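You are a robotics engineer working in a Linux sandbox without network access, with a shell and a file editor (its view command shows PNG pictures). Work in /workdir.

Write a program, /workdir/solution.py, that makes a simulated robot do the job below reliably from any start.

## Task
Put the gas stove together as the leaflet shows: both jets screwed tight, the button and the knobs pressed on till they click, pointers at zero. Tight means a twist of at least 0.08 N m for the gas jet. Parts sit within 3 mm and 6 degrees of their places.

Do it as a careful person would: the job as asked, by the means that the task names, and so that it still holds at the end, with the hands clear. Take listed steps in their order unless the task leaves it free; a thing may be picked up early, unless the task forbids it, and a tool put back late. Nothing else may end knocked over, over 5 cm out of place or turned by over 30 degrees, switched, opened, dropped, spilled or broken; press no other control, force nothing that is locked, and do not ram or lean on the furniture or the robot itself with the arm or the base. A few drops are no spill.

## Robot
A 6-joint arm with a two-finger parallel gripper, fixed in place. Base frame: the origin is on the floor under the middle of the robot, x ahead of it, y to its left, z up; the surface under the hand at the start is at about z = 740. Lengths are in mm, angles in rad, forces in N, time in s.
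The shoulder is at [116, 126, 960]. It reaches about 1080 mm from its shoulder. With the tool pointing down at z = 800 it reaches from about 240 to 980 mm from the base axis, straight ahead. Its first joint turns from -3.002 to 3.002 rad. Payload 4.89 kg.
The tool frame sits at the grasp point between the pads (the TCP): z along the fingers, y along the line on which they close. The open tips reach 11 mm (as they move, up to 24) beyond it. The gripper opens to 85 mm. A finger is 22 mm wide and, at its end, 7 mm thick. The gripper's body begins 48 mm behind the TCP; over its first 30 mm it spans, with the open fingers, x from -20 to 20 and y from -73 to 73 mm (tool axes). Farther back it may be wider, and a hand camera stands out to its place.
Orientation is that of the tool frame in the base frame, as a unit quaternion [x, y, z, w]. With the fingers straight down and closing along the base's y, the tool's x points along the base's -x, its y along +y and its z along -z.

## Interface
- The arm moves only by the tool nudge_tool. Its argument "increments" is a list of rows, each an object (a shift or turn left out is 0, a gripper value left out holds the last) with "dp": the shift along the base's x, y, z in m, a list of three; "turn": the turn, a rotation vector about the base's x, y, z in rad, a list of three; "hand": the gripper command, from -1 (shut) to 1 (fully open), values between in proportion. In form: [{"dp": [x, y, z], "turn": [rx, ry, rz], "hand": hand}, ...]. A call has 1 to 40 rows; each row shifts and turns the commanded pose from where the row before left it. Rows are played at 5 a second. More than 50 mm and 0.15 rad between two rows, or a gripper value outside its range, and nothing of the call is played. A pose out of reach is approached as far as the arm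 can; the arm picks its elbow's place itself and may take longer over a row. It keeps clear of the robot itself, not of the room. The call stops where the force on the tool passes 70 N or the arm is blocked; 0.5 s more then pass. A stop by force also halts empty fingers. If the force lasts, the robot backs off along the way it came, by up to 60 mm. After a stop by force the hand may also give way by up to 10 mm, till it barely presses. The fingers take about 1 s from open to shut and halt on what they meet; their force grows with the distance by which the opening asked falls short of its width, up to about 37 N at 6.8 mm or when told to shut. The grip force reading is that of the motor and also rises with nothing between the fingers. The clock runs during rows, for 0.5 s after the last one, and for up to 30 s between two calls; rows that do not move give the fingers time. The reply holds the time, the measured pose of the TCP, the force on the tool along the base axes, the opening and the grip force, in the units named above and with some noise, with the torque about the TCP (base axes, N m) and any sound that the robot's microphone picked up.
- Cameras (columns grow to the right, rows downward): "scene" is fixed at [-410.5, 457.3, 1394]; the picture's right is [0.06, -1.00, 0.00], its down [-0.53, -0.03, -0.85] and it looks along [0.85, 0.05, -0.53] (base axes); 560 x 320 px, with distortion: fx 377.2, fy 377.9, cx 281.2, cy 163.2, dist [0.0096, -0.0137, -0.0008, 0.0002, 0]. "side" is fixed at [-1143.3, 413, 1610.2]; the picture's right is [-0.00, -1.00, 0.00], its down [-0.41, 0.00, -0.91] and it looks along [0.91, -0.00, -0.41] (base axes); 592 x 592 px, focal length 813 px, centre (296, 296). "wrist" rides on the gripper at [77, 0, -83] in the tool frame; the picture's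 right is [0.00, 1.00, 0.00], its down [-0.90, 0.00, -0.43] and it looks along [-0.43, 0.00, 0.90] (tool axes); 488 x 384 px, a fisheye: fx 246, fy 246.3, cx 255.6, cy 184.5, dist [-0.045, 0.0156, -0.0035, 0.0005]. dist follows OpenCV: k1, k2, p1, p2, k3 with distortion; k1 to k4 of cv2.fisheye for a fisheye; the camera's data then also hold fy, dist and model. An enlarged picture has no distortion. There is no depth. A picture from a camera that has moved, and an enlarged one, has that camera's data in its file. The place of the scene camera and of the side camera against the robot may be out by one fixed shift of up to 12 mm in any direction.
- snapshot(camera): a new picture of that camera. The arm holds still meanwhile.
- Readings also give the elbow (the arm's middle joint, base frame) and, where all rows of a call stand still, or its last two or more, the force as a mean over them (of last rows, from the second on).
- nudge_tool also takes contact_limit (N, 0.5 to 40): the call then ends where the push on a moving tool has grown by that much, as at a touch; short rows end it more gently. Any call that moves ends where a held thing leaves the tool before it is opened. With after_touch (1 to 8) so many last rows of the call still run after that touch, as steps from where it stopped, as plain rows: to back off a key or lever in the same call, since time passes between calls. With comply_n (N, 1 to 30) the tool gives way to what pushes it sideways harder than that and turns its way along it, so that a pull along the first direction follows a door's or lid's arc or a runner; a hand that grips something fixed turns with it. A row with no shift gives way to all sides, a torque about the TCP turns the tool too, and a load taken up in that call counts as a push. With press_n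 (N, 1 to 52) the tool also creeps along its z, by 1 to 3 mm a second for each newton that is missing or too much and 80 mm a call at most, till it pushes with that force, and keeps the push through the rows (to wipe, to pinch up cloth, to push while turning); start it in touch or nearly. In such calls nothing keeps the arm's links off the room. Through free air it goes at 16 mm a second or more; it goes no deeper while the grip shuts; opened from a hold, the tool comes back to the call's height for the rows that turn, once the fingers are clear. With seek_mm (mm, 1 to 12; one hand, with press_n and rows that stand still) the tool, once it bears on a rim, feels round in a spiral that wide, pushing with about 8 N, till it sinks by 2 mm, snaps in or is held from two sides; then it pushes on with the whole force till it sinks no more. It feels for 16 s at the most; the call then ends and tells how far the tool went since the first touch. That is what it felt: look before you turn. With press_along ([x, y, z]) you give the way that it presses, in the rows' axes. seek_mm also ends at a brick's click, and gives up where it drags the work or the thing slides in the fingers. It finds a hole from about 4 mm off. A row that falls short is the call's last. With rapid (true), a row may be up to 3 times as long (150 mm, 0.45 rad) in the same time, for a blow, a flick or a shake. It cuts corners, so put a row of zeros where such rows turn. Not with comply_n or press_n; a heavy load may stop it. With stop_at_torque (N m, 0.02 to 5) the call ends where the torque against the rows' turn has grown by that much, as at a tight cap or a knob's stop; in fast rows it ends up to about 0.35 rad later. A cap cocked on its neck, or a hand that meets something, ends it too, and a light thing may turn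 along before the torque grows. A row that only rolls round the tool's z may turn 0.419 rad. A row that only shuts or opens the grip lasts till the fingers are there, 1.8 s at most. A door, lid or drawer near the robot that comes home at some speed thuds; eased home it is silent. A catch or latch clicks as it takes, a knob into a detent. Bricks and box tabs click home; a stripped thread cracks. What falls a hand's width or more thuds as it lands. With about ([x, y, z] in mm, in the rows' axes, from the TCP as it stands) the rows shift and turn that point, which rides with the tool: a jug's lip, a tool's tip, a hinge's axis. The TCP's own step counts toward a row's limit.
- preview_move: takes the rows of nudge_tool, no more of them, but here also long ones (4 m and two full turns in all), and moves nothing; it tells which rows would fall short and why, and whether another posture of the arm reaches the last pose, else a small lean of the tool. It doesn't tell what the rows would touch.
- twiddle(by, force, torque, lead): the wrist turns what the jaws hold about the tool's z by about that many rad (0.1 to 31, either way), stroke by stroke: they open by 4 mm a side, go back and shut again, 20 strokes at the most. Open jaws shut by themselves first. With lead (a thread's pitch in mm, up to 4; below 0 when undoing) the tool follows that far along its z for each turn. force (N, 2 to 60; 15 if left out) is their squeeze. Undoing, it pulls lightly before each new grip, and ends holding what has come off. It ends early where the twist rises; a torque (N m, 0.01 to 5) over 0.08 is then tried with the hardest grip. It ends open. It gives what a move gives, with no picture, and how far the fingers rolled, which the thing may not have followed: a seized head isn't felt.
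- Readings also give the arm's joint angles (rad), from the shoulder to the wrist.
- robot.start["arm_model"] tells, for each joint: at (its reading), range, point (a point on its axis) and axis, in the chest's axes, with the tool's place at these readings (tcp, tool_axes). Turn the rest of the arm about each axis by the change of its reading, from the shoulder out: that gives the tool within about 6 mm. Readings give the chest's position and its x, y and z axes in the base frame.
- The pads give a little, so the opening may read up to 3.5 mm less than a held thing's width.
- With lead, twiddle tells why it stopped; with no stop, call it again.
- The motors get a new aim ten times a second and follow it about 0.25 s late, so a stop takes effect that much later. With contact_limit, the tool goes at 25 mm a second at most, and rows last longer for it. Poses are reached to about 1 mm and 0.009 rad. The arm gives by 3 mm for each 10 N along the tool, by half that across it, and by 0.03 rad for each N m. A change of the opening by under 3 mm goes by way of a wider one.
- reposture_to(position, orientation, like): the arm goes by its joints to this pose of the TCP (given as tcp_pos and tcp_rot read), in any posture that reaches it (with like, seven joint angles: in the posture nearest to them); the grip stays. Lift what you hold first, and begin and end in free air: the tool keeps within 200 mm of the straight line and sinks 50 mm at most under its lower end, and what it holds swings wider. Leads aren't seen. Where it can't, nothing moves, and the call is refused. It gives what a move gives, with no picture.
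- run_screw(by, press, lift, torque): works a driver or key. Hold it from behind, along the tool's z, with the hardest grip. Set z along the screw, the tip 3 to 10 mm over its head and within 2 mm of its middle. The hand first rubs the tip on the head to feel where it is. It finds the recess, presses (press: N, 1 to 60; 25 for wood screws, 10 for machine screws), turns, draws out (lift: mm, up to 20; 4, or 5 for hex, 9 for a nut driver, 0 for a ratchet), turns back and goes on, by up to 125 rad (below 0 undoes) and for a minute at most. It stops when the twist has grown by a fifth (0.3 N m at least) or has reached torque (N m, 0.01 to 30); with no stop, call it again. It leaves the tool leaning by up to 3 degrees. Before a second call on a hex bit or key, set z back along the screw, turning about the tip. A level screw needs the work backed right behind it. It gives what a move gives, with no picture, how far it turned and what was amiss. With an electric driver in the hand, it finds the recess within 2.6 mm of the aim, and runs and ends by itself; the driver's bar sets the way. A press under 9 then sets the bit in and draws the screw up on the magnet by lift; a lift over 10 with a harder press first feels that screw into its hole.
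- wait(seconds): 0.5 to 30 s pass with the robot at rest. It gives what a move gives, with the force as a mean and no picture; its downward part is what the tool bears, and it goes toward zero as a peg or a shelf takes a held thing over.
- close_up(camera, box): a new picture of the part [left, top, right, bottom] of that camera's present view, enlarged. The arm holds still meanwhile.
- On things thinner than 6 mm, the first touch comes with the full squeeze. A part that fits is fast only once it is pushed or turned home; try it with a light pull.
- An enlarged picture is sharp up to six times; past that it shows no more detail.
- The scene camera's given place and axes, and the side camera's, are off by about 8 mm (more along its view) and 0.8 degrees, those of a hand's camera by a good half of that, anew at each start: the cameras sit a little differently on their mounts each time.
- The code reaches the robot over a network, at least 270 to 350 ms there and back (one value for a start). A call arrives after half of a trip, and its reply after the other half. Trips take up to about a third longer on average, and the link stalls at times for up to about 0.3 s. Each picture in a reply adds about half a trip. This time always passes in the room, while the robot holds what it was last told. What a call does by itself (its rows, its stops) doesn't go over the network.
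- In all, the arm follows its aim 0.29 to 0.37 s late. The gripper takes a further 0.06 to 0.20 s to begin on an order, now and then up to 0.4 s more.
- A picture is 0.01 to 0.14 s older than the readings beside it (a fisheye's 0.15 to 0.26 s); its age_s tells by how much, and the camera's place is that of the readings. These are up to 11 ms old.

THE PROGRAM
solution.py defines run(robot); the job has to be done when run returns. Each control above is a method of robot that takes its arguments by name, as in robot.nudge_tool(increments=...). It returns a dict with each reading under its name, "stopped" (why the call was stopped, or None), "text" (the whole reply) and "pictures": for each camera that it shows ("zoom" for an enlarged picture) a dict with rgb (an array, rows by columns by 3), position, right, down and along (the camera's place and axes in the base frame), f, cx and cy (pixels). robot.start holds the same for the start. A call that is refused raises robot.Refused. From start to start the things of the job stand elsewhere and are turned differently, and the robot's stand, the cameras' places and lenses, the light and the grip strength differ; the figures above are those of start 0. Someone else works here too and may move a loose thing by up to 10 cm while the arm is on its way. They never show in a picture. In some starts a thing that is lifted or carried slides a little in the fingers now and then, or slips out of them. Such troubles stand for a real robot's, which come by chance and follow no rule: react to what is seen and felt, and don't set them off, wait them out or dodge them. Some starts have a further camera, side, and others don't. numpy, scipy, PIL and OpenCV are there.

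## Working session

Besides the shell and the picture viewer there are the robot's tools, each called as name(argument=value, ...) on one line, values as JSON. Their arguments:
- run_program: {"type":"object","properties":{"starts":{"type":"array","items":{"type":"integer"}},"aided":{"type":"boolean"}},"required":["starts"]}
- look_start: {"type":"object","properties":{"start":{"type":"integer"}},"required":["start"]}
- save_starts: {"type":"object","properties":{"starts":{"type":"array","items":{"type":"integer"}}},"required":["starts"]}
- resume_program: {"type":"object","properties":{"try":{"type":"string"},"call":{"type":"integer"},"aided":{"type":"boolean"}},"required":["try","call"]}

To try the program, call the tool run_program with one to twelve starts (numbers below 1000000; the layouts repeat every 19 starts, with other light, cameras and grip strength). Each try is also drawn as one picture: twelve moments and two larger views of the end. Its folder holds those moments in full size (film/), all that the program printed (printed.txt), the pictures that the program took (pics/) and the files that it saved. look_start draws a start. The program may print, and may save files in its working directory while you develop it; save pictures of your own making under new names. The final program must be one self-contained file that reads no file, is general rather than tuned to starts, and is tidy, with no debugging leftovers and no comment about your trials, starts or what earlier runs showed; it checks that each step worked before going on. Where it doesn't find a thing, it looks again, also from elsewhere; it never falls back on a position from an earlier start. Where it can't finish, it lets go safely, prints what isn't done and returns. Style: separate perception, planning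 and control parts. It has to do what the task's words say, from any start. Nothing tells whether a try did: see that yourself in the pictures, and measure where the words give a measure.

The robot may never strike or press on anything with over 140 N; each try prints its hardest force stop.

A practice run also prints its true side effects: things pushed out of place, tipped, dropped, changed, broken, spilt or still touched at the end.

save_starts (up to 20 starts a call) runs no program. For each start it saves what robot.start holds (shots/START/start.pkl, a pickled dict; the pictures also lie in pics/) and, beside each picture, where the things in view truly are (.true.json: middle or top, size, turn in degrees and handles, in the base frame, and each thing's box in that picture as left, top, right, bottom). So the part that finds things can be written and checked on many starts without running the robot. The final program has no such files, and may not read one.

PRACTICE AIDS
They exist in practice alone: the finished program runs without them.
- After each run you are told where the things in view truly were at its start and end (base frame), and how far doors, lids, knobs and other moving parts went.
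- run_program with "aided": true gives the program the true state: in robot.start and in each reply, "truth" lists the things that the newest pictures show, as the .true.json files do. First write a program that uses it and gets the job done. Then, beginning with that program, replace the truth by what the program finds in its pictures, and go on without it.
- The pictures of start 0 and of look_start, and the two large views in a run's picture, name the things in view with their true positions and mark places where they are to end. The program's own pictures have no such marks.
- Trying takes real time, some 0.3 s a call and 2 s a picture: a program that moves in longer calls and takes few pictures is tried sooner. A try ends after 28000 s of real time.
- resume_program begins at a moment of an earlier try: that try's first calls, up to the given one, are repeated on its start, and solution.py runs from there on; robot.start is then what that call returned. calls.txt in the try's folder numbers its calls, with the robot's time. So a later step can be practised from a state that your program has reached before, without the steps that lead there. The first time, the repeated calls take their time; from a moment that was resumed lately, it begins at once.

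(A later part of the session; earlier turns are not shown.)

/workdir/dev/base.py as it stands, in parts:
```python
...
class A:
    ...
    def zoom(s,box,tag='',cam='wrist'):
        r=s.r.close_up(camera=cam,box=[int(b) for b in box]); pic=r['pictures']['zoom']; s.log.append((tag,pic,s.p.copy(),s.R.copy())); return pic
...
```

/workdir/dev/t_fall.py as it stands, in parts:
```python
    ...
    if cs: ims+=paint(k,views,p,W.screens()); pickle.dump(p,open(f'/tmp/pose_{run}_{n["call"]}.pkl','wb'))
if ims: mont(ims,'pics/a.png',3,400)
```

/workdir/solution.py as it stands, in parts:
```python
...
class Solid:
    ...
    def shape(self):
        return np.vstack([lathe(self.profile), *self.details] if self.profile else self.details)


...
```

run_program(starts=[2000,2001,2002,2003,2004,2005,2006,2007,2008,2009,2010,2011])

```text
start 2000: the program ran to its end; ended at 1085 s after 395 calls; force stops 0; side effects: none; picture: runs/036_start2000/film.png
truly, at the start (base frame, mm): gas stove body middle [629.0, -23.0, 775.0], turned -87.0 degrees; drip dish middle [710.0, 235.0, 749.0], turned -90.0 degrees; mixer tube middle [458.0, 166.0, 760.0], turned -133.0 degrees; large flame crown middle [590.0, 215.0, 752.0], turned -90.0 degrees; large burner cap middle [422.0, 271.0, 747.0], turned -132.0 degrees; lower pan bar middle [686.0, 360.0, 793.0], turned -9.0 degrees; upper pan bar middle [692.0, 400.0, 793.0], turned -9.0 degrees; drip dish middle [685.0, -282.0, 749.0], turned -90.0 degrees; mixer tube middle [416.0, -253.0, 760.0], turned 75.0 degrees; small flame crown middle [635.0, -518.0, 752.0], turned -61.0 degrees; small burner cap middle [390.0, -42.0, 747.0], turned 28.0 degrees; lower pan bar middle [672.0, -403.0, 793.0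], turned 5.0 degrees; upper pan bar middle [676.0, -443.0, 793.0], turned 5.0 degrees; gas jet middle [462.0, 52.0, 748.0], turned -3.0 degrees; stove knob middle [522.0, 249.0, 753.0], turned -150.0 degrees; gas jet middle [427.0, -164.0, 748.0], turned 164.0 degrees
truly, at the end (base frame, mm): gas stove body middle [629.0, -23.0, 775.0], turned -87.0 degrees; drip dish middle [638.0, 67.0, 795.0], turned -132.0 degrees; mixer tube middle [638.0, 67.0, 811.0], turned -157.0 degrees; large flame crown middle [638.0, 68.0, 835.0], turned -162.0 degrees; large burner cap middle [638.0, 67.0, 848.0], turned -159.0 degrees; lower pan bar middle [637.0, 68.0, 834.0], turned -42.0 degrees; upper pan bar middle [637.0, 67.0, 834.0], turned -132.0 degrees; drip dish middle [647.0, -113.0, 795.0], turned -41.0 degrees; mixer tube middle [646.0, -113.0, 811.0], turned 108.0 degrees; small flame crown middle [646.0, -113.0, 835.0], turned -43.0 degrees; small burner cap middle [647.0, -113.0, 848.0], turned 31.0 degrees; lower pan bar middle [647.0, -113.0, 834.0], turned -42.0 degrees; upper pan bar middle [647.0, -112.0, 834.0], turned 48.0 degrees; gas jet middle [638.0, 67.0, 811.0], turned 128.0 degrees; stove knob middle [543.0, 63.0, 803.0], turned -87.0 degrees; gas jet middle [647.0, -112.0, 811.0], turned -37.0 degrees
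the stove is put together

start 2001: the program ran to its end; ended at 1341 s after 523 calls; force stops 0; side effects: none; picture: runs/036_start2001/film.png
truly, at the start (base frame, mm): gas stove body middle [609.0, 17.0, 775.0], turned -94.0 degrees; drip dish middle [703.0, 295.0, 749.0], turned -92.0 degrees; mixer tube middle [408.0, 2.0, 760.0], turned 163.0 degrees; large flame crown middle [402.0, 253.0, 752.0], turned 8.0 degrees; large burner cap middle [529.0, 417.0, 747.0], turned 107.0 degrees; lower pan bar middle [695.0, 398.0, 793.0], turned -6.0 degrees; upper pan bar middle [699.0, 438.0, 793.0], turned -6.0 degrees; drip dish middle [760.0, -276.0, 749.0], turned -81.0 degrees; mixer tube middle [613.0, -493.0, 760.0], turned -133.0 degrees; small flame crown middle [419.0, -399.0, 752.0], turned -128.0 degrees; small burner cap middle [398.0, -128.0, 747.0], turned -116.0 degrees; lower pan bar middle [595.0, -398.0, 793.0], turned 1.0 degrees; upper pan bar middle [596.0, -438.0, 793.0], turned 1.0 degrees; gas jet middle [503.0, 259.0, 748.0], turned 58.0 degrees; stove knob middle [613.0, 257.0, 753.0], turned 79.0 degrees; gas jet middle [324.0, -224.0, 748.0], turned 18.0 degrees
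truly, at the end (base frame, mm): gas stove body middle [609.0, 17.0, 775.0], turned -94.0 degrees; drip dish middle [628.0, 106.0, 795.0], turned -140.0 degrees; mixer tube middle [628.0, 106.0, 811.0], turned -171.0 degrees; large flame crown middle [628.0, 106.0, 835.0], turned -55.0 degrees; large burner cap middle [629.0, 106.0, 848.0], turned 58.0 degrees; lower pan bar middle [616.0, -73.0, 834.0], turned -49.0 degrees; upper pan bar middle [628.0, 107.0, 834.0], turned -139.0 degrees; drip dish middle [617.0, -73.0, 795.0], turned -35.0 degrees; mixer tube middle [616.0, -73.0, 811.0], turned -77.0 degrees; small flame crown middle [616.0, -73.0, 835.0], turned -88.0 degrees; small burner cap middle [617.0, -74.0, 848.0], turned -90.0 degrees; lower pan bar middle [628.0, 106.0, 834.0], turned -49.0 degrees; upper pan bar middle [616.0, -74.0, 834.0], turned 41.0 degrees; gas jet middle [628.0, 106.0, 811.0], turned 137.0 degrees; stove knob middle [533.0, 113.0, 803.0], turned -94.0 degrees; gas jet middle [616.0, -73.0, 811.0], turned -176.0 degrees
the mixer tube is not where it was seen
the fingers did not shut on the large flame crown
the large flame crown is not where it was seen
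the stove is put together

start 2002: the program ran to its end; ended at 1210 s after 486 calls; force stops 0; side effects: none; picture: runs/036_start2002/film.png
truly, at the start (base frame, mm): gas stove body middle [28.0, 633.0, 775.0], turned 6.0 degrees; drip dish middle [-240.0, 701.0, 749.0], turned 5.0 degrees; mixer tube middle [-393.0, 450.0, 760.0], turned -68.0 degrees; large flame crown middle [-130.0, 312.0, 752.0], turned 95.0 degrees; large burner cap middle [35.0, 398.0, 747.0], turned 83.0 degrees; lower pan bar middle [-343.0, 730.0, 793.0], turned 94.0 degrees; upper pan bar middle [-383.0, 728.0, 793.0], turned 94.0 degrees; drip dish middle [305.0, 678.0, 749.0], turned -2.0 degrees; mixer tube middle [417.0, 561.0, 760.0], turned -49.0 degrees; small flame crown middle [268.0, 575.0, 752.0], turned 179.0 degrees; small burner cap middle [120.0, 367.0, 747.0], turned 80.0 degrees; lower pan bar middle [398.0, 778.0, 793.0], turned 87.0 degrees; upper pan bar middle [438.0, 776.0, 793.0], turned 87.0 degrees; gas jet middle [-77.0, 393.0, 748.0], turned 157.0 degrees; stove knob middle [-325.0, 568.0, 753.0], turned -71.0 degrees; gas jet middle [187.0, 446.0, 748.0], turned -4.0 degrees
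truly, at the end (base frame, mm): gas stove body middle [28.0, 633.0, 775.0], turned 6.0 degrees; drip dish middle [-63.0, 638.0, 795.0], turned 56.0 degrees; mixer tube middle [-63.0, 637.0, 811.0], turned -122.0 degrees; large flame crown middle [-64.0, 637.0, 835.0], turned 131.0 degrees; large burner cap middle [-64.0, 638.0, 848.0], turned 103.0 degrees; lower pan bar middle [-63.0, 637.0, 834.0], turned 51.0 degrees; upper pan bar middle [-63.0, 638.0, 834.0], turned 141.0 degrees; drip dish middle [116.0, 655.0, 795.0], turned 34.0 degrees; mixer tube middle [116.0, 655.0, 811.0], turned -14.0 degrees; small flame crown middle [116.0, 655.0, 835.0], turned -130.0 degrees; small burner cap middle [117.0, 655.0, 848.0], turned 101.0 degrees; lower pan bar middle [116.0, 655.0, 834.0], turned 51.0 degrees; upper pan bar middle [116.0, 655.0, 834.0], turned 141.0 degrees; gas jet middle [-63.0, 638.0, 811.0], turned -74.0 degrees; stove knob middle [-54.0, 543.0, 803.0], turned 6.0 degrees; gas jet middle [116.0, 655.0, 811.0], turned 174.0 degrees
the fingers did not shut on the large flame crown
the large flame crown is not where it was seen
the stove is put together

start 2003: the program ran to its end; ended at 1129 s after 428 calls; force stops 0; side effects: none; picture: runs/036_start2003/film.png
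truly, at the start (base frame, mm): gas stove body middle [526.0, 483.0, 775.0], turned -45.0 degrees; drip dish middle [389.0, 725.0, 749.0], turned -53.0 degrees; mixer tube middle [341.0, 363.0, 760.0], turned 130.0 degrees; large flame crown middle [144.0, 658.0, 752.0], turned 134.0 degrees; large burner cap middle [214.0, 437.0, 747.0], turned 173.0 degrees; lower pan bar middle [324.0, 810.0, 793.0], turned 34.0 degrees; upper pan bar middle [301.0, 843.0, 793.0], turned 34.0 degrees; drip dish middle [766.0, 350.0, 749.0], turned -44.0 degrees; mixer tube middle [750.0, 465.0, 760.0], turned -114.0 degrees; small flame crown middle [728.0, 141.0, 752.0], turned -105.0 degrees; small burner cap middle [554.0, 90.0, 747.0], turned 137.0 degrees; lower pan bar middle [836.0, 262.0, 793.0], turned 26.0 degrees; upper pan bar middle [853.0, 226.0, 793.0], turned 26.0 degrees; gas jet middle [277.0, 494.0, 748.0], turned 62.0 degrees; stove knob middle [257.0, 685.0, 753.0], turned 117.0 degrees; gas jet middle [524.0, 267.0, 748.0], turned -164.0 degrees
truly, at the end (base frame, mm): gas stove body middle [526.0, 483.0, 775.0], turned -45.0 degrees; drip dish middle [471.0, 556.0, 795.0], turned -7.0 degrees; mixer tube middle [472.0, 556.0, 811.0], turned 147.0 degrees; large flame crown middle [472.0, 556.0, 835.0], turned 90.0 degrees; large burner cap middle [472.0, 557.0, 848.0], turned 158.0 degrees; lower pan bar middle [471.0, 557.0, 834.0], turned 0.0 degrees; upper pan bar middle [471.0, 557.0, 834.0], turned -90.0 degrees; drip dish middle [600.0, 429.0, 795.0], turned 33.0 degrees; mixer tube middle [599.0, 429.0, 811.0], turned -114.0 degrees; small flame crown middle [599.0, 430.0, 835.0], turned -75.0 degrees; small burner cap middle [599.0, 429.0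, 848.0], turned 167.0 degrees; lower pan bar middle [599.0, 430.0, 834.0], turned 0.0 degrees; upper pan bar middle [599.0, 429.0, 834.0], turned 90.0 degrees; gas jet middle [472.0, 556.0, 811.0], turned 165.0 degrees; stove knob middle [404.0, 489.0, 803.0], turned -45.0 degrees; gas jet middle [599.0, 429.0, 811.0], turned 165.0 degrees
the fingers did not shut on the gas jet
the gas jet is not where it was seen
the stove is put together

start 2004: the program ran to its end; ended at 1590 s after 584 calls; force stops 0; side effects: none; picture: runs/036_start2004/film.png
truly, at the start (base frame, mm): gas stove body middle [586.0, -79.0, 775.0], turned -92.0 degrees; drip dish middle [710.0, 185.0, 749.0], turned -90.0 degrees; mixer tube middle [376.0, -90.0, 760.0], turned -124.0 degrees; large flame crown middle [524.0, 202.0, 752.0], turned 153.0 degrees; large burner cap middle [429.0, 247.0, 747.0], turned -36.0 degrees; lower pan bar middle [745.0, 307.0, 793.0], turned 4.0 degrees; upper pan bar middle [742.0, 347.0, 793.0], turned 4.0 degrees; drip dish middle [687.0, -342.0, 749.0], turned -171.0 degrees; mixer tube middle [717.0, -561.0, 760.0], turned -72.0 degrees; small flame crown middle [515.0, -573.0, 752.0], turned 178.0 degrees; small burner cap middle [260.0, -323.0, 747.0], turned -55.0 degrees; lower pan bar middle [684.0, -438.0, 793.0], turned -3.0 degrees; upper pan bar middle [682.0, -478.0, 793.0], turned -3.0 degrees; gas jet middle [372.0, 93.0, 748.0], turned -37.0 degrees; stove knob middle [611.0, 175.0, 753.0], turned -35.0 degrees; gas jet middle [452.0, -310.0, 748.0], turned 164.0 degrees
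truly, at the end (base frame, mm): gas stove body middle [586.0, -79.0, 775.0], turned -92.0 degrees; drip dish middle [603.0, 10.0, 795.0], turned -121.0 degrees; mixer tube middle [602.0, 10.0, 811.0], turned -95.0 degrees; large flame crown middle [603.0, 10.0, 835.0], turned 121.0 degrees; large burner cap middle [603.0, 10.0, 848.0], turned -69.0 degrees; lower pan bar middle [596.0, -169.0, 834.0], turned -47.0 degrees; upper pan bar middle [603.0, 11.0, 834.0], turned 43.0 degrees; drip dish middle [596.0, -169.0, 795.0], turned -173.0 degrees; mixer tube middle [596.0, -169.0, 811.0], turned -43.0 degrees; small flame crown middle [596.0, -169.0, 835.0], turned -4.0 degrees; small burner cap middle [597.0, -169.0, 848.0], turned 39.0 degrees; lower pan bar middle [602.0, 11.0, 834.0], turned -47.0 degrees; upper pan bar middle [595.0, -169.0, 834.0], turned 43.0 degrees; gas jet middle [602.0, 11.0, 811.0], turned 124.0 degrees; stove knob middle [508.0, 14.0, 803.0], turned -92.0 degrees; stove knob middle [501.0, -166.0, 803.0], turned -92.0 degrees
the part has slipped out of the fingers
the small flame crown is not where it was seen
the fingers did not shut on the small burner cap
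the small burner cap is not where it was seen
the part has slipped out of the fingers
the stove is put together

start 2005: the program ran to its end; ended at 1173 s after 437 calls; force stops 0; side effects: none; picture: runs/036_start2005/film.png
truly, at the start (base frame, mm): gas stove body middle [628.0, 30.0, 775.0], turned -92.0 degrees; drip dish middle [649.0, 303.0, 749.0], turned -98.0 degrees; mixer tube middle [315.0, 266.0, 760.0], turned -136.0 degrees; large flame crown middle [347.0, 96.0, 752.0], turned -142.0 degrees; large burner cap middle [421.0, 380.0, 747.0], turned -8.0 degrees; lower pan bar middle [690.0, 406.0, 793.0], turned 3.0 degrees; upper pan bar middle [688.0, 446.0, 793.0], turned 3.0 degrees; drip dish middle [679.0, -232.0, 749.0], turned -96.0 degrees; mixer tube middle [515.0, -498.0, 760.0], turned -78.0 degrees; small flame crown middle [308.0, -426.0, 752.0], turned 55.0 degrees; small burner cap middle [403.0, -299.0, 747.0], turned 108.0 degrees; lower pan bar middle [691.0, -347.0, 793.0], turned 13.0 degrees; upper pan bar middle [699.0, -386.0, 793.0], turned 13.0 degrees; gas jet middle [478.0, 169.0, 748.0], turned -91.0 degrees; stove knob middle [457.0, 249.0, 753.0], turned 18.0 degrees; gas jet middle [380.0, -59.0, 748.0], turned 34.0 degrees
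truly, at the end (base frame, mm): gas stove body middle [628.0, 30.0, 775.0], turned -92.0 degrees; drip dish middle [645.0, 120.0, 795.0], turned -56.0 degrees; mixer tube middle [644.0, 119.0, 811.0], turned -153.0 degrees; large flame crown middle [644.0, 120.0, 835.0], turned -145.0 degrees; large burner cap middle [644.0, 120.0, 848.0], turned -40.0 degrees; lower pan bar middle [644.0, 120.0, 834.0], turned -47.0 degrees; upper pan bar middle [645.0, 120.0, 834.0], turned 43.0 degrees; drip dish middle [638.0, -60.0, 795.0], turned -52.0 degrees; mixer tube middle [638.0, -60.0, 811.0], turned -35.0 degrees; small flame crown middle [638.0, -60.0, 835.0], turned 97.0 degrees; small burner cap middle [637.0, -60.0, 848.0], turned 151.0 degrees; lower pan bar middle [638.0, -60.0, 834.0], turned -47.0 degrees; upper pan bar middle [637.0, -61.0, 834.0], turned 43.0 degrees; gas jet middle [645.0, 120.0, 811.0], turned 72.0 degrees; stove knob middle [550.0, 124.0, 803.0], turned -92.0 degrees; gas jet middle [637.0, -60.0, 811.0], turned -168.0 degrees
the stove is put together

start 2006: the program ran to its end; ended at 1051 s after 397 calls; force stops 0; side effects: none; picture: runs/036_start2006/film.png
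truly, at the start (base frame, mm): gas stove body middle [641.0, 66.0, 775.0], turned -89.0 degrees; drip dish middle [715.0, 334.0, 749.0], turned -86.0 degrees; mixer tube middle [409.0, 270.0, 760.0], turned -58.0 degrees; large flame crown middle [304.0, 188.0, 752.0], turned 150.0 degrees; large burner cap middle [542.0, 374.0, 747.0], turned -143.0 degrees; lower pan bar middle [621.0, 465.0, 793.0], turned 3.0 degrees; upper pan bar middle [619.0, 505.0, 793.0], turned 3.0 degrees; drip dish middle [710.0, -194.0, 749.0], turned -89.0 degrees; mixer tube middle [459.0, -62.0, 760.0], turned -83.0 degrees; small flame crown middle [421.0, 195.0, 752.0], turned -122.0 degrees; small burner cap middle [297.0, -318.0, 747.0], turned -143.0 degrees; lower pan bar middle [649.0, -309.0, 793.0], turned 5.0 degrees; upper pan bar middle [652.0, -349.0, 793.0], turned 5.0 degrees; gas jet middle [420.0, 134.0, 748.0], turned 102.0 degrees; stove knob middle [619.0, 350.0, 753.0], turned -78.0 degrees; gas jet middle [415.0, -174.0, 748.0], turned -22.0 degrees
truly, at the end (base frame, mm): gas stove body middle [640.0, 66.0, 775.0], turned -89.0 degrees; drip dish middle [652.0, 156.0, 795.0], turned -38.0 degrees; mixer tube middle [652.0, 156.0, 811.0], turned -87.0 degrees; large flame crown middle [652.0, 156.0, 835.0], turned 136.0 degrees; large burner cap middle [653.0, 156.0, 848.0], turned -176.0 degrees; lower pan bar middle [652.0, 156.0, 834.0], turned -44.0 degrees; upper pan bar middle [651.0, 156.0, 834.0], turned 46.0 degrees; drip dish middle [656.0, -24.0, 795.0], turned -11.0 degrees; mixer tube middle [656.0, -24.0, 811.0], turned -67.0 degrees; small flame crown middle [656.0, -24.0, 835.0], turned -150.0 degrees; small burner cap middle [656.0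, -24.0, 848.0], turned -82.0 degrees; lower pan bar middle [656.0, -24.0, 834.0], turned -44.0 degrees; upper pan bar middle [656.0, -24.0, 834.0], turned 46.0 degrees; gas jet middle [652.0, 156.0, 811.0], turned -154.0 degrees; stove knob middle [557.0, 154.0, 803.0], turned -89.0 degrees; gas jet middle [656.0, -24.0, 811.0], turned 156.0 degrees
the stove is put together

start 2007: the program ran to its end; ended at 1184 s after 439 calls; force stops 0; side effects: none; picture: runs/036_start2007/film.png
truly, at the start (base frame, mm): gas stove body middle [601.0, 459.0, 775.0], turned -47.0 degrees; drip dish middle [427.0, 745.0, 749.0], turned -41.0 degrees; mixer tube middle [427.0, 238.0, 760.0], turned -85.0 degrees; large flame crown middle [401.0, 601.0, 752.0], turned -47.0 degrees; large burner cap middle [159.0, 482.0, 747.0], turned -62.0 degrees; lower pan bar middle [267.0, 713.0, 793.0], turned 45.0 degrees; upper pan bar middle [239.0, 741.0, 793.0], turned 45.0 degrees; drip dish middle [817.0, 307.0, 749.0], turned -42.0 degrees; mixer tube middle [459.0, 334.0, 760.0], turned -22.0 degrees; small flame crown middle [636.0, 62.0, 752.0], turned 99.0 degrees; small burner cap middle [1001.0, 157.0, 747.0], turned 107.0 degrees; lower pan bar middle [883.0, 241.0, 793.0], turned 39.0 degrees; upper pan bar middle [908.0, 210.0, 793.0], turned 39.0 degrees; gas jet middle [216.0, 395.0, 748.0], turned 123.0 degrees; stove knob middle [335.0, 650.0, 753.0], turned -101.0 degrees; gas jet middle [687.0, 242.0, 748.0], turned 37.0 degrees
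truly, at the end (base frame, mm): gas stove body middle [600.0, 459.0, 775.0], turned -47.0 degrees; drip dish middle [549.0, 535.0, 795.0], turned -29.0 degrees; mixer tube middle [672.0, 402.0, 811.0], turned -72.0 degrees; large flame crown middle [550.0, 534.0, 835.0], turned -109.0 degrees; large burner cap middle [550.0, 535.0, 848.0], turned -80.0 degrees; lower pan bar middle [671.0, 403.0, 834.0], turned -2.0 degrees; upper pan bar middle [550.0, 534.0, 834.0], turned 88.0 degrees; drip dish middle [672.0, 402.0, 795.0], turned 31.0 degrees; mixer tube middle [549.0, 534.0, 811.0], turned 6.0 degrees; small flame crown middle [671.0, 402.0, 835.0], turned 127.0 degrees; small burner cap middle [671.0, 402.0, 848.0], turned 120.0 degrees; lower pan bar middle [550.0, 534.0, 834.0], turned -2.0 degrees; upper pan bar middle [671.0, 402.0, 834.0], turned 88.0 degrees; gas jet middle [671.0, 402.0, 811.0], turned -122.0 degrees; stove knob middle [480.0, 470.0, 803.0], turned -47.0 degrees; stove knob middle [602.0, 338.0, 803.0], turned -47.0 degrees
the stove is put together

start 2008: the program ran to its end; ended at 1074 s after 390 calls; force stops 0; side effects: none; picture: runs/036_start2008/film.png
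truly, at the start (base frame, mm): gas stove body middle [525.0, 370.0, 775.0], turned 51.0 degrees; drip dish middle [461.0, 679.0, 749.0], turned -45.0 degrees; mixer tube middle [332.0, 476.0, 760.0], turned -147.0 degrees; large flame crown middle [420.0, 518.0, 752.0], turned 127.0 degrees; large burner cap middle [108.0, 503.0, 747.0], turned 87.0 degrees; lower pan bar middle [379.0, 767.0, 793.0], turned 44.0 degrees; upper pan bar middle [351.0, 796.0, 793.0], turned 44.0 degrees; drip dish middle [839.0, 324.0, 749.0], turned -48.0 degrees; mixer tube middle [523.0, 0.0, 760.0], turned -94.0 degrees; small flame crown middle [695.0, 279.0, 752.0], turned 99.0 degrees; small burner cap middle [799.0, -31.0, 747.0], turned 115.0 degrees; lower pan bar middle [926.0, 253.0, 793.0], turned 27.0 degrees; upper pan bar middle [944.0, 217.0, 793.0], turned 27.0 degrees; gas jet middle [274.0, 569.0, 748.0], turned -180.0 degrees; stove knob middle [228.0, 489.0, 753.0], turned -35.0 degrees; gas jet middle [617.0, 230.0, 748.0], turned -30.0 degrees
truly, at the end (base frame, mm): gas stove body middle [525.0, 370.0, 775.0], turned 51.0 degrees; drip dish middle [457.0, 309.0, 795.0], turned -54.0 degrees; mixer tube middle [457.0, 308.0, 811.0], turned -171.0 degrees; large flame crown middle [457.0, 308.0, 835.0], turned 118.0 degrees; large burner cap middle [457.0, 309.0, 848.0], turned 33.0 degrees; lower pan bar middle [457.0, 308.0, 834.0], turned 96.0 degrees; upper pan bar middle [571.0, 448.0, 834.0], turned 6.0 degrees; drip dish middle [571.0, 448.0, 795.0], turned -28.0 degrees; mixer tube middle [571.0, 448.0, 811.0], turned -41.0 degrees; small flame crown middle [571.0, 448.0, 835.0], turned 120.0 degrees; small burner cap middle [571.0, 448.0,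 848.0], turned 165.0 degrees; lower pan bar middle [571.0, 447.0, 834.0], turned 96.0 degrees; upper pan bar middle [457.0, 309.0, 834.0], turned 6.0 degrees; gas jet middle [571.0, 448.0, 811.0], turned -55.0 degrees; stove knob middle [645.0, 388.0, 803.0], turned 51.0 degrees; stove knob middle [531.0, 248.0, 803.0], turned 51.0 degrees
the stove is put together

start 2009: the program ran to its end; ended at 1446 s after 496 calls; force stops 0; side effects: none; picture: runs/036_start2009/film.png
truly, at the start (base frame, mm): gas stove body middle [614.0, -30.0, 775.0], turned -90.0 degrees; drip dish middle [700.0, 246.0, 749.0], turned -174.0 degrees; mixer tube middle [434.0, 40.0, 760.0], turned 161.0 degrees; large flame crown middle [590.0, 215.0, 752.0], turned -90.0 degrees; large burner cap middle [485.0, 290.0, 747.0], turned 45.0 degrees; lower pan bar middle [673.0, 355.0, 793.0], turned -13.0 degrees; upper pan bar middle [682.0, 394.0, 793.0], turned -13.0 degrees; drip dish middle [667.0, -290.0, 749.0], turned -90.0 degrees; mixer tube middle [321.0, -308.0, 760.0], turned 93.0 degrees; small flame crown middle [686.0, -519.0, 752.0], turned 106.0 degrees; small burner cap middle [427.0, -145.0, 747.0], turned 39.0 degrees; lower pan bar middle [662.0, -385.0, 793.0], turned 5.0 degrees; upper pan bar middle [665.0, -425.0, 793.0], turned 5.0 degrees; gas jet middle [358.0, 109.0, 748.0], turned -52.0 degrees; stove knob middle [499.0, 191.0, 753.0], turned 42.0 degrees; gas jet middle [541.0, -312.0, 748.0], turned 143.0 degrees
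truly, at the end (base frame, mm): gas stove body middle [613.0, -30.0, 775.0], turned -90.0 degrees; drip dish middle [627.0, 60.0, 795.0], turned -85.0 degrees; mixer tube middle [627.0, 60.0, 811.0], turned 162.0 degrees; large flame crown middle [627.0, 59.0, 835.0], turned -165.0 degrees; large burner cap middle [628.0, 60.0, 848.0], turned 14.0 degrees; lower pan bar middle [627.0, 60.0, 834.0], turned -45.0 degrees; upper pan bar middle [627.0, 60.0, 834.0], turned -135.0 degrees; drip dish middle [627.0, -120.0, 795.0], turned -31.0 degrees; mixer tube middle [627.0, -120.0, 811.0], turned 138.0 degrees; small flame crown middle [627.0, -120.0, 835.0], turned 121.0 degrees; small burner cap middle [628.0, -120.0, 848.0], turned 54.0 degrees; lower pan bar middle [624.0, -122.0, 833.0], turned -45.0 degrees; upper pan bar middle [654.0, -178.0, 826.0], turned 78.0 degrees; gas jet middle [627.0, 60.0, 811.0], turned 65.0 degrees; stove knob middle [499.0, 191.0, 753.0], turned 42.0 degrees; gas jet middle [627.0, -120.0, 811.0], turned -39.0 degrees
the part has slipped out of the fingers
no upper pan bar is to be seen
no upper pan bar is to be seen
not done: upper pan bar, button, knob, knob

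start 2010: the program ran to its end; ended at 1544 s after 564 calls; force stops 0; side effects: none; picture: runs/036_start2010/film.png
truly, at the start (base frame, mm): gas stove body middle [636.0, -395.0, 775.0], turned -135.0 degrees; drip dish middle [923.0, -291.0, 749.0], turned -141.0 degrees; mixer tube middle [458.0, -357.0, 760.0], turned 67.0 degrees; large flame crown middle [581.0, -202.0, 752.0], turned -145.0 degrees; large burner cap middle [682.0, -41.0, 747.0], turned -85.0 degrees; lower pan bar middle [935.0, -176.0, 793.0], turned -45.0 degrees; upper pan bar middle [963.0, -148.0, 793.0], turned -45.0 degrees; drip dish middle [541.0, -675.0, 749.0], turned -135.0 degrees; mixer tube middle [346.0, -294.0, 760.0], turned 123.0 degrees; small flame crown middle [160.0, -625.0, 752.0], turned -164.0 degrees; small burner cap middle [192.0, -490.0, 747.0], turned 59.0 degrees; lower pan bar middle [445.0, -763.0, 793.0], turned -35.0 degrees; upper pan bar middle [422.0, -796.0, 793.0], turned -35.0 degrees; gas jet middle [610.0, -136.0, 748.0], turned -55.0 degrees; stove knob middle [794.0, -94.0, 753.0], turned -3.0 degrees; gas jet middle [420.0, -386.0, 748.0], turned 179.0 degrees
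truly, at the end (base frame, mm): gas stove body middle [636.0, -395.0, 775.0], turned -135.0 degrees; drip dish middle [710.0, -341.0, 795.0], turned -138.0 degrees; mixer tube middle [710.0, -341.0, 811.0], turned 82.0 degrees; large flame crown middle [710.0, -341.0, 835.0], turned -161.0 degrees; large burner cap middle [710.0, -342.0, 848.0], turned -115.0 degrees; lower pan bar middle [710.0, -341.0, 834.0], turned -90.0 degrees; upper pan bar middle [709.0, -341.0, 834.0], turned 0.0 degrees; drip dish middle [582.0, -468.0, 795.0], turned -136.0 degrees; mixer tube middle [582.0, -468.0, 811.0], turned 153.0 degrees; small flame crown middle [581.0, -468.0, 835.0], turned -105.0 degrees; small burner cap middle [582.0, -467.0, 848.0], turned 104.0 degrees; lower pan bar middle [581.0, -468.0, 834.0], turned -90.0 degrees; upper pan bar middle [582.0, -468.0, 834.0], turned 0.0 degrees; gas jet middle [710.0, -341.0, 811.0], turned -150.0 degrees; stove knob middle [643.0, -273.0, 803.0], turned -136.0 degrees; gas jet middle [581.0, -467.0, 811.0], turned 70.0 degrees
the part has slipped out of the fingers
the gas jet lies askew in the fingers
the part has slipped out of the fingers
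the stove is put together

start 2011: the program ran to its end; ended at 1356 s after 488 calls; force stops 0; side effects: none; picture: runs/036_start2011/film.png
truly, at the start (base frame, mm): gas stove body middle [416.0, 347.0, 775.0], turned -135.0 degrees; drip dish middle [382.0, 609.0, 749.0], turned 40.0 degrees; mixer tube middle [-53.0, 575.0, 760.0], turned -37.0 degrees; large flame crown middle [158.0, 581.0, 752.0], turned -68.0 degrees; large burner cap middle [416.0, 747.0, 747.0], turned -6.0 degrees; lower pan bar middle [196.0, 781.0, 793.0], turned 37.0 degrees; upper pan bar middle [172.0, 813.0, 793.0], turned 37.0 degrees; drip dish middle [494.0, 130.0, 749.0], turned 47.0 degrees; mixer tube middle [602.0, 480.0, 760.0], turned 21.0 degrees; small flame crown middle [686.0, 16.0, 752.0], turned -180.0 degrees; small burner cap middle [551.0, 19.0, 747.0], turned 160.0 degrees; lower pan bar middle [818.0, 317.0, 793.0], turned 62.0 degrees; upper pan bar middle [853.0, 298.0, 793.0], turned 62.0 degrees; gas jet middle [234.0, 398.0, 748.0], turned 170.0 degrees; stove knob middle [263.0, 652.0, 753.0], turned -108.0 degrees; gas jet middle [628.0, 310.0, 748.0], turned 28.0 degrees
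truly, at the end (base frame, mm): gas stove body middle [416.0, 346.0, 775.0], turned -135.0 degrees; drip dish middle [488.0, 400.0, 795.0], turned 85.0 degrees; mixer tube middle [362.0, 273.0, 811.0], turned -113.0 degrees; large flame crown middle [489.0, 401.0, 835.0], turned -113.0 degrees; large burner cap middle [490.0, 402.0, 848.0], turned 9.0 degrees; lower pan bar middle [362.0, 273.0, 834.0], turned 90.0 degrees; upper pan bar middle [362.0, 273.0, 834.0], turned 0.0 degrees; drip dish middle [362.0, 273.0, 795.0], turned 91.0 degrees; mixer tube middle [489.0, 401.0, 811.0], turned 21.0 degrees; small flame crown middle [362.0, 272.0, 835.0], turned 162.0 degrees; small burner cap middle [362.0, 273.0, 848.0], turned -154.0 degrees; lower pan bar middle [489.0, 401.0, 834.0], turned 90.0 degrees; upper pan bar middle [489.0, 401.0, 834.0], turned 0.0 degrees; gas jet middle [362.0, 273.0, 811.0], turned 3.0 degrees; stove knob middle [422.0, 468.0, 803.0], turned -135.0 degrees; stove knob middle [294.0, 340.0, 803.0], turned -135.0 degrees
the part has slipped out of the fingers
the small flame crown is not where it was seen
the stove is put together
```

```bash
cd /workdir; ls runs/036_start2009 runs/036_start2009/film; ls runs/036_start2009/pics | tail -5; tail -3 runs/036_start2011/calls.txt | cut -c1-250; grep -i twiddle runs/036_start2011/calls.txt | cut -c1-300
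```

```text
runs/036_start2009:
calls.txt
film
film.png
pics
printed.txt
solution.py

runs/036_start2009/film:
00_0s.png
01_45s.png
02_82s.png
03_118s.png
04_173s.png
05_306s.png
06_483s.png
07_668s.png
08_924s.png
09_1085s.png
10_1275s.png
11_1446s.png
541_zoom.png
544_zoom.json
544_zoom.png
547_zoom.json
547_zoom.png
486 1351.5 s close_up
487 1354.1 s nudge_tool
488 1356.3 s nudge_tool
92 282.6 s twiddle
115 400.0 s twiddle
```

View /workdir/runs/036_start2009/film.png

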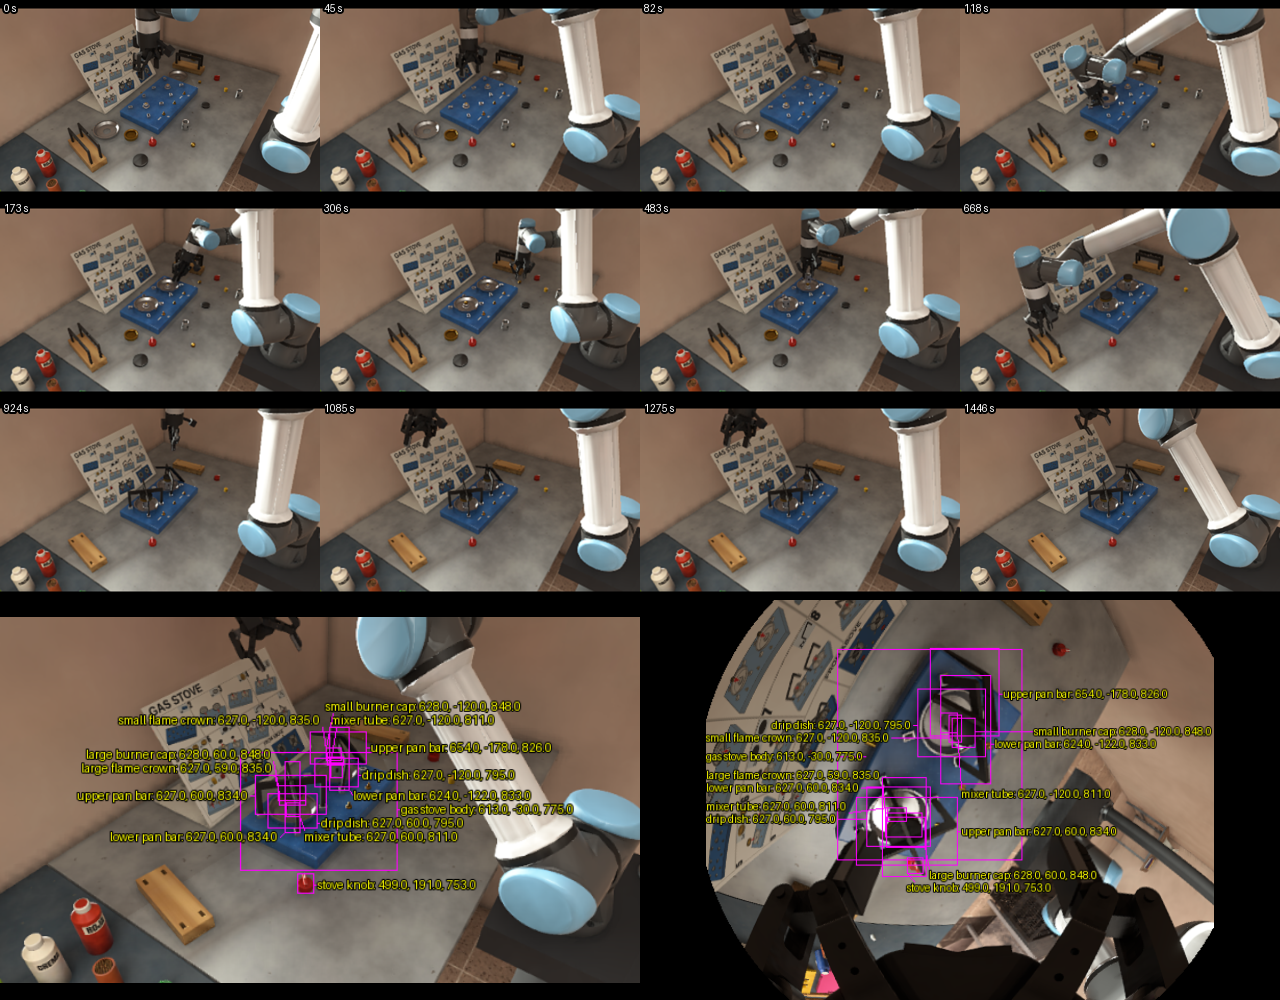

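```bash
cd /workdir; cat > /tmp/b.py <<'E'
import glob,cv2,numpy as np,json
ims=[];z=[]
for s in range(2000,2012):
    f=cv2.imread(f'runs/036_start{s}/film.png')
    fs=sorted(glob.glob(f'runs/036_start{s}/pics/*zoom.png'),key=lambda f:int(f.split('/')[-1].split('_')[0]))
    if s==2009: continue
    a=[cv2.resize(cv2.imread(x),(330,330),interpolation=cv2.INTER_AREA) for x in (fs[-3],fs[-1])]
    a=np.hstack(a); cv2.putText(a,str(s),(4,20),0,.7,(0,255,0),2); ims.append(a)
ims.append(0*ims[0])
cv2.imwrite('pics/a.png',np.vstack([np.hstack(ims[i:i+3]) for i in range(0,12,3)]))
for s in range(2000,2012):
    im=cv2.imread(sorted(glob.glob(f'runs/036_start{s}/film/*.png'))[-1]); h,w=im.shape[:2]
    im=cv2.resize(im[int(.2*h):int(.8*h),int(.28*w):int(.72*w)],(480,370),interpolation=cv2.INTER_CUBIC); cv2.putText(im,str(s),(4,20),0,.7,(0,255,0),2); z.append(im)
cv2.imwrite('pics/b.png',np.vstack([np.hstack(z[i:i+4]) for i in range(0,12,4)]))
E
python /tmp/b.py; ls runs/036_start2000/pics | grep true | head -3; cmp solution.py runs/036_start2011/solution.py && echo same
```

```text
same
```

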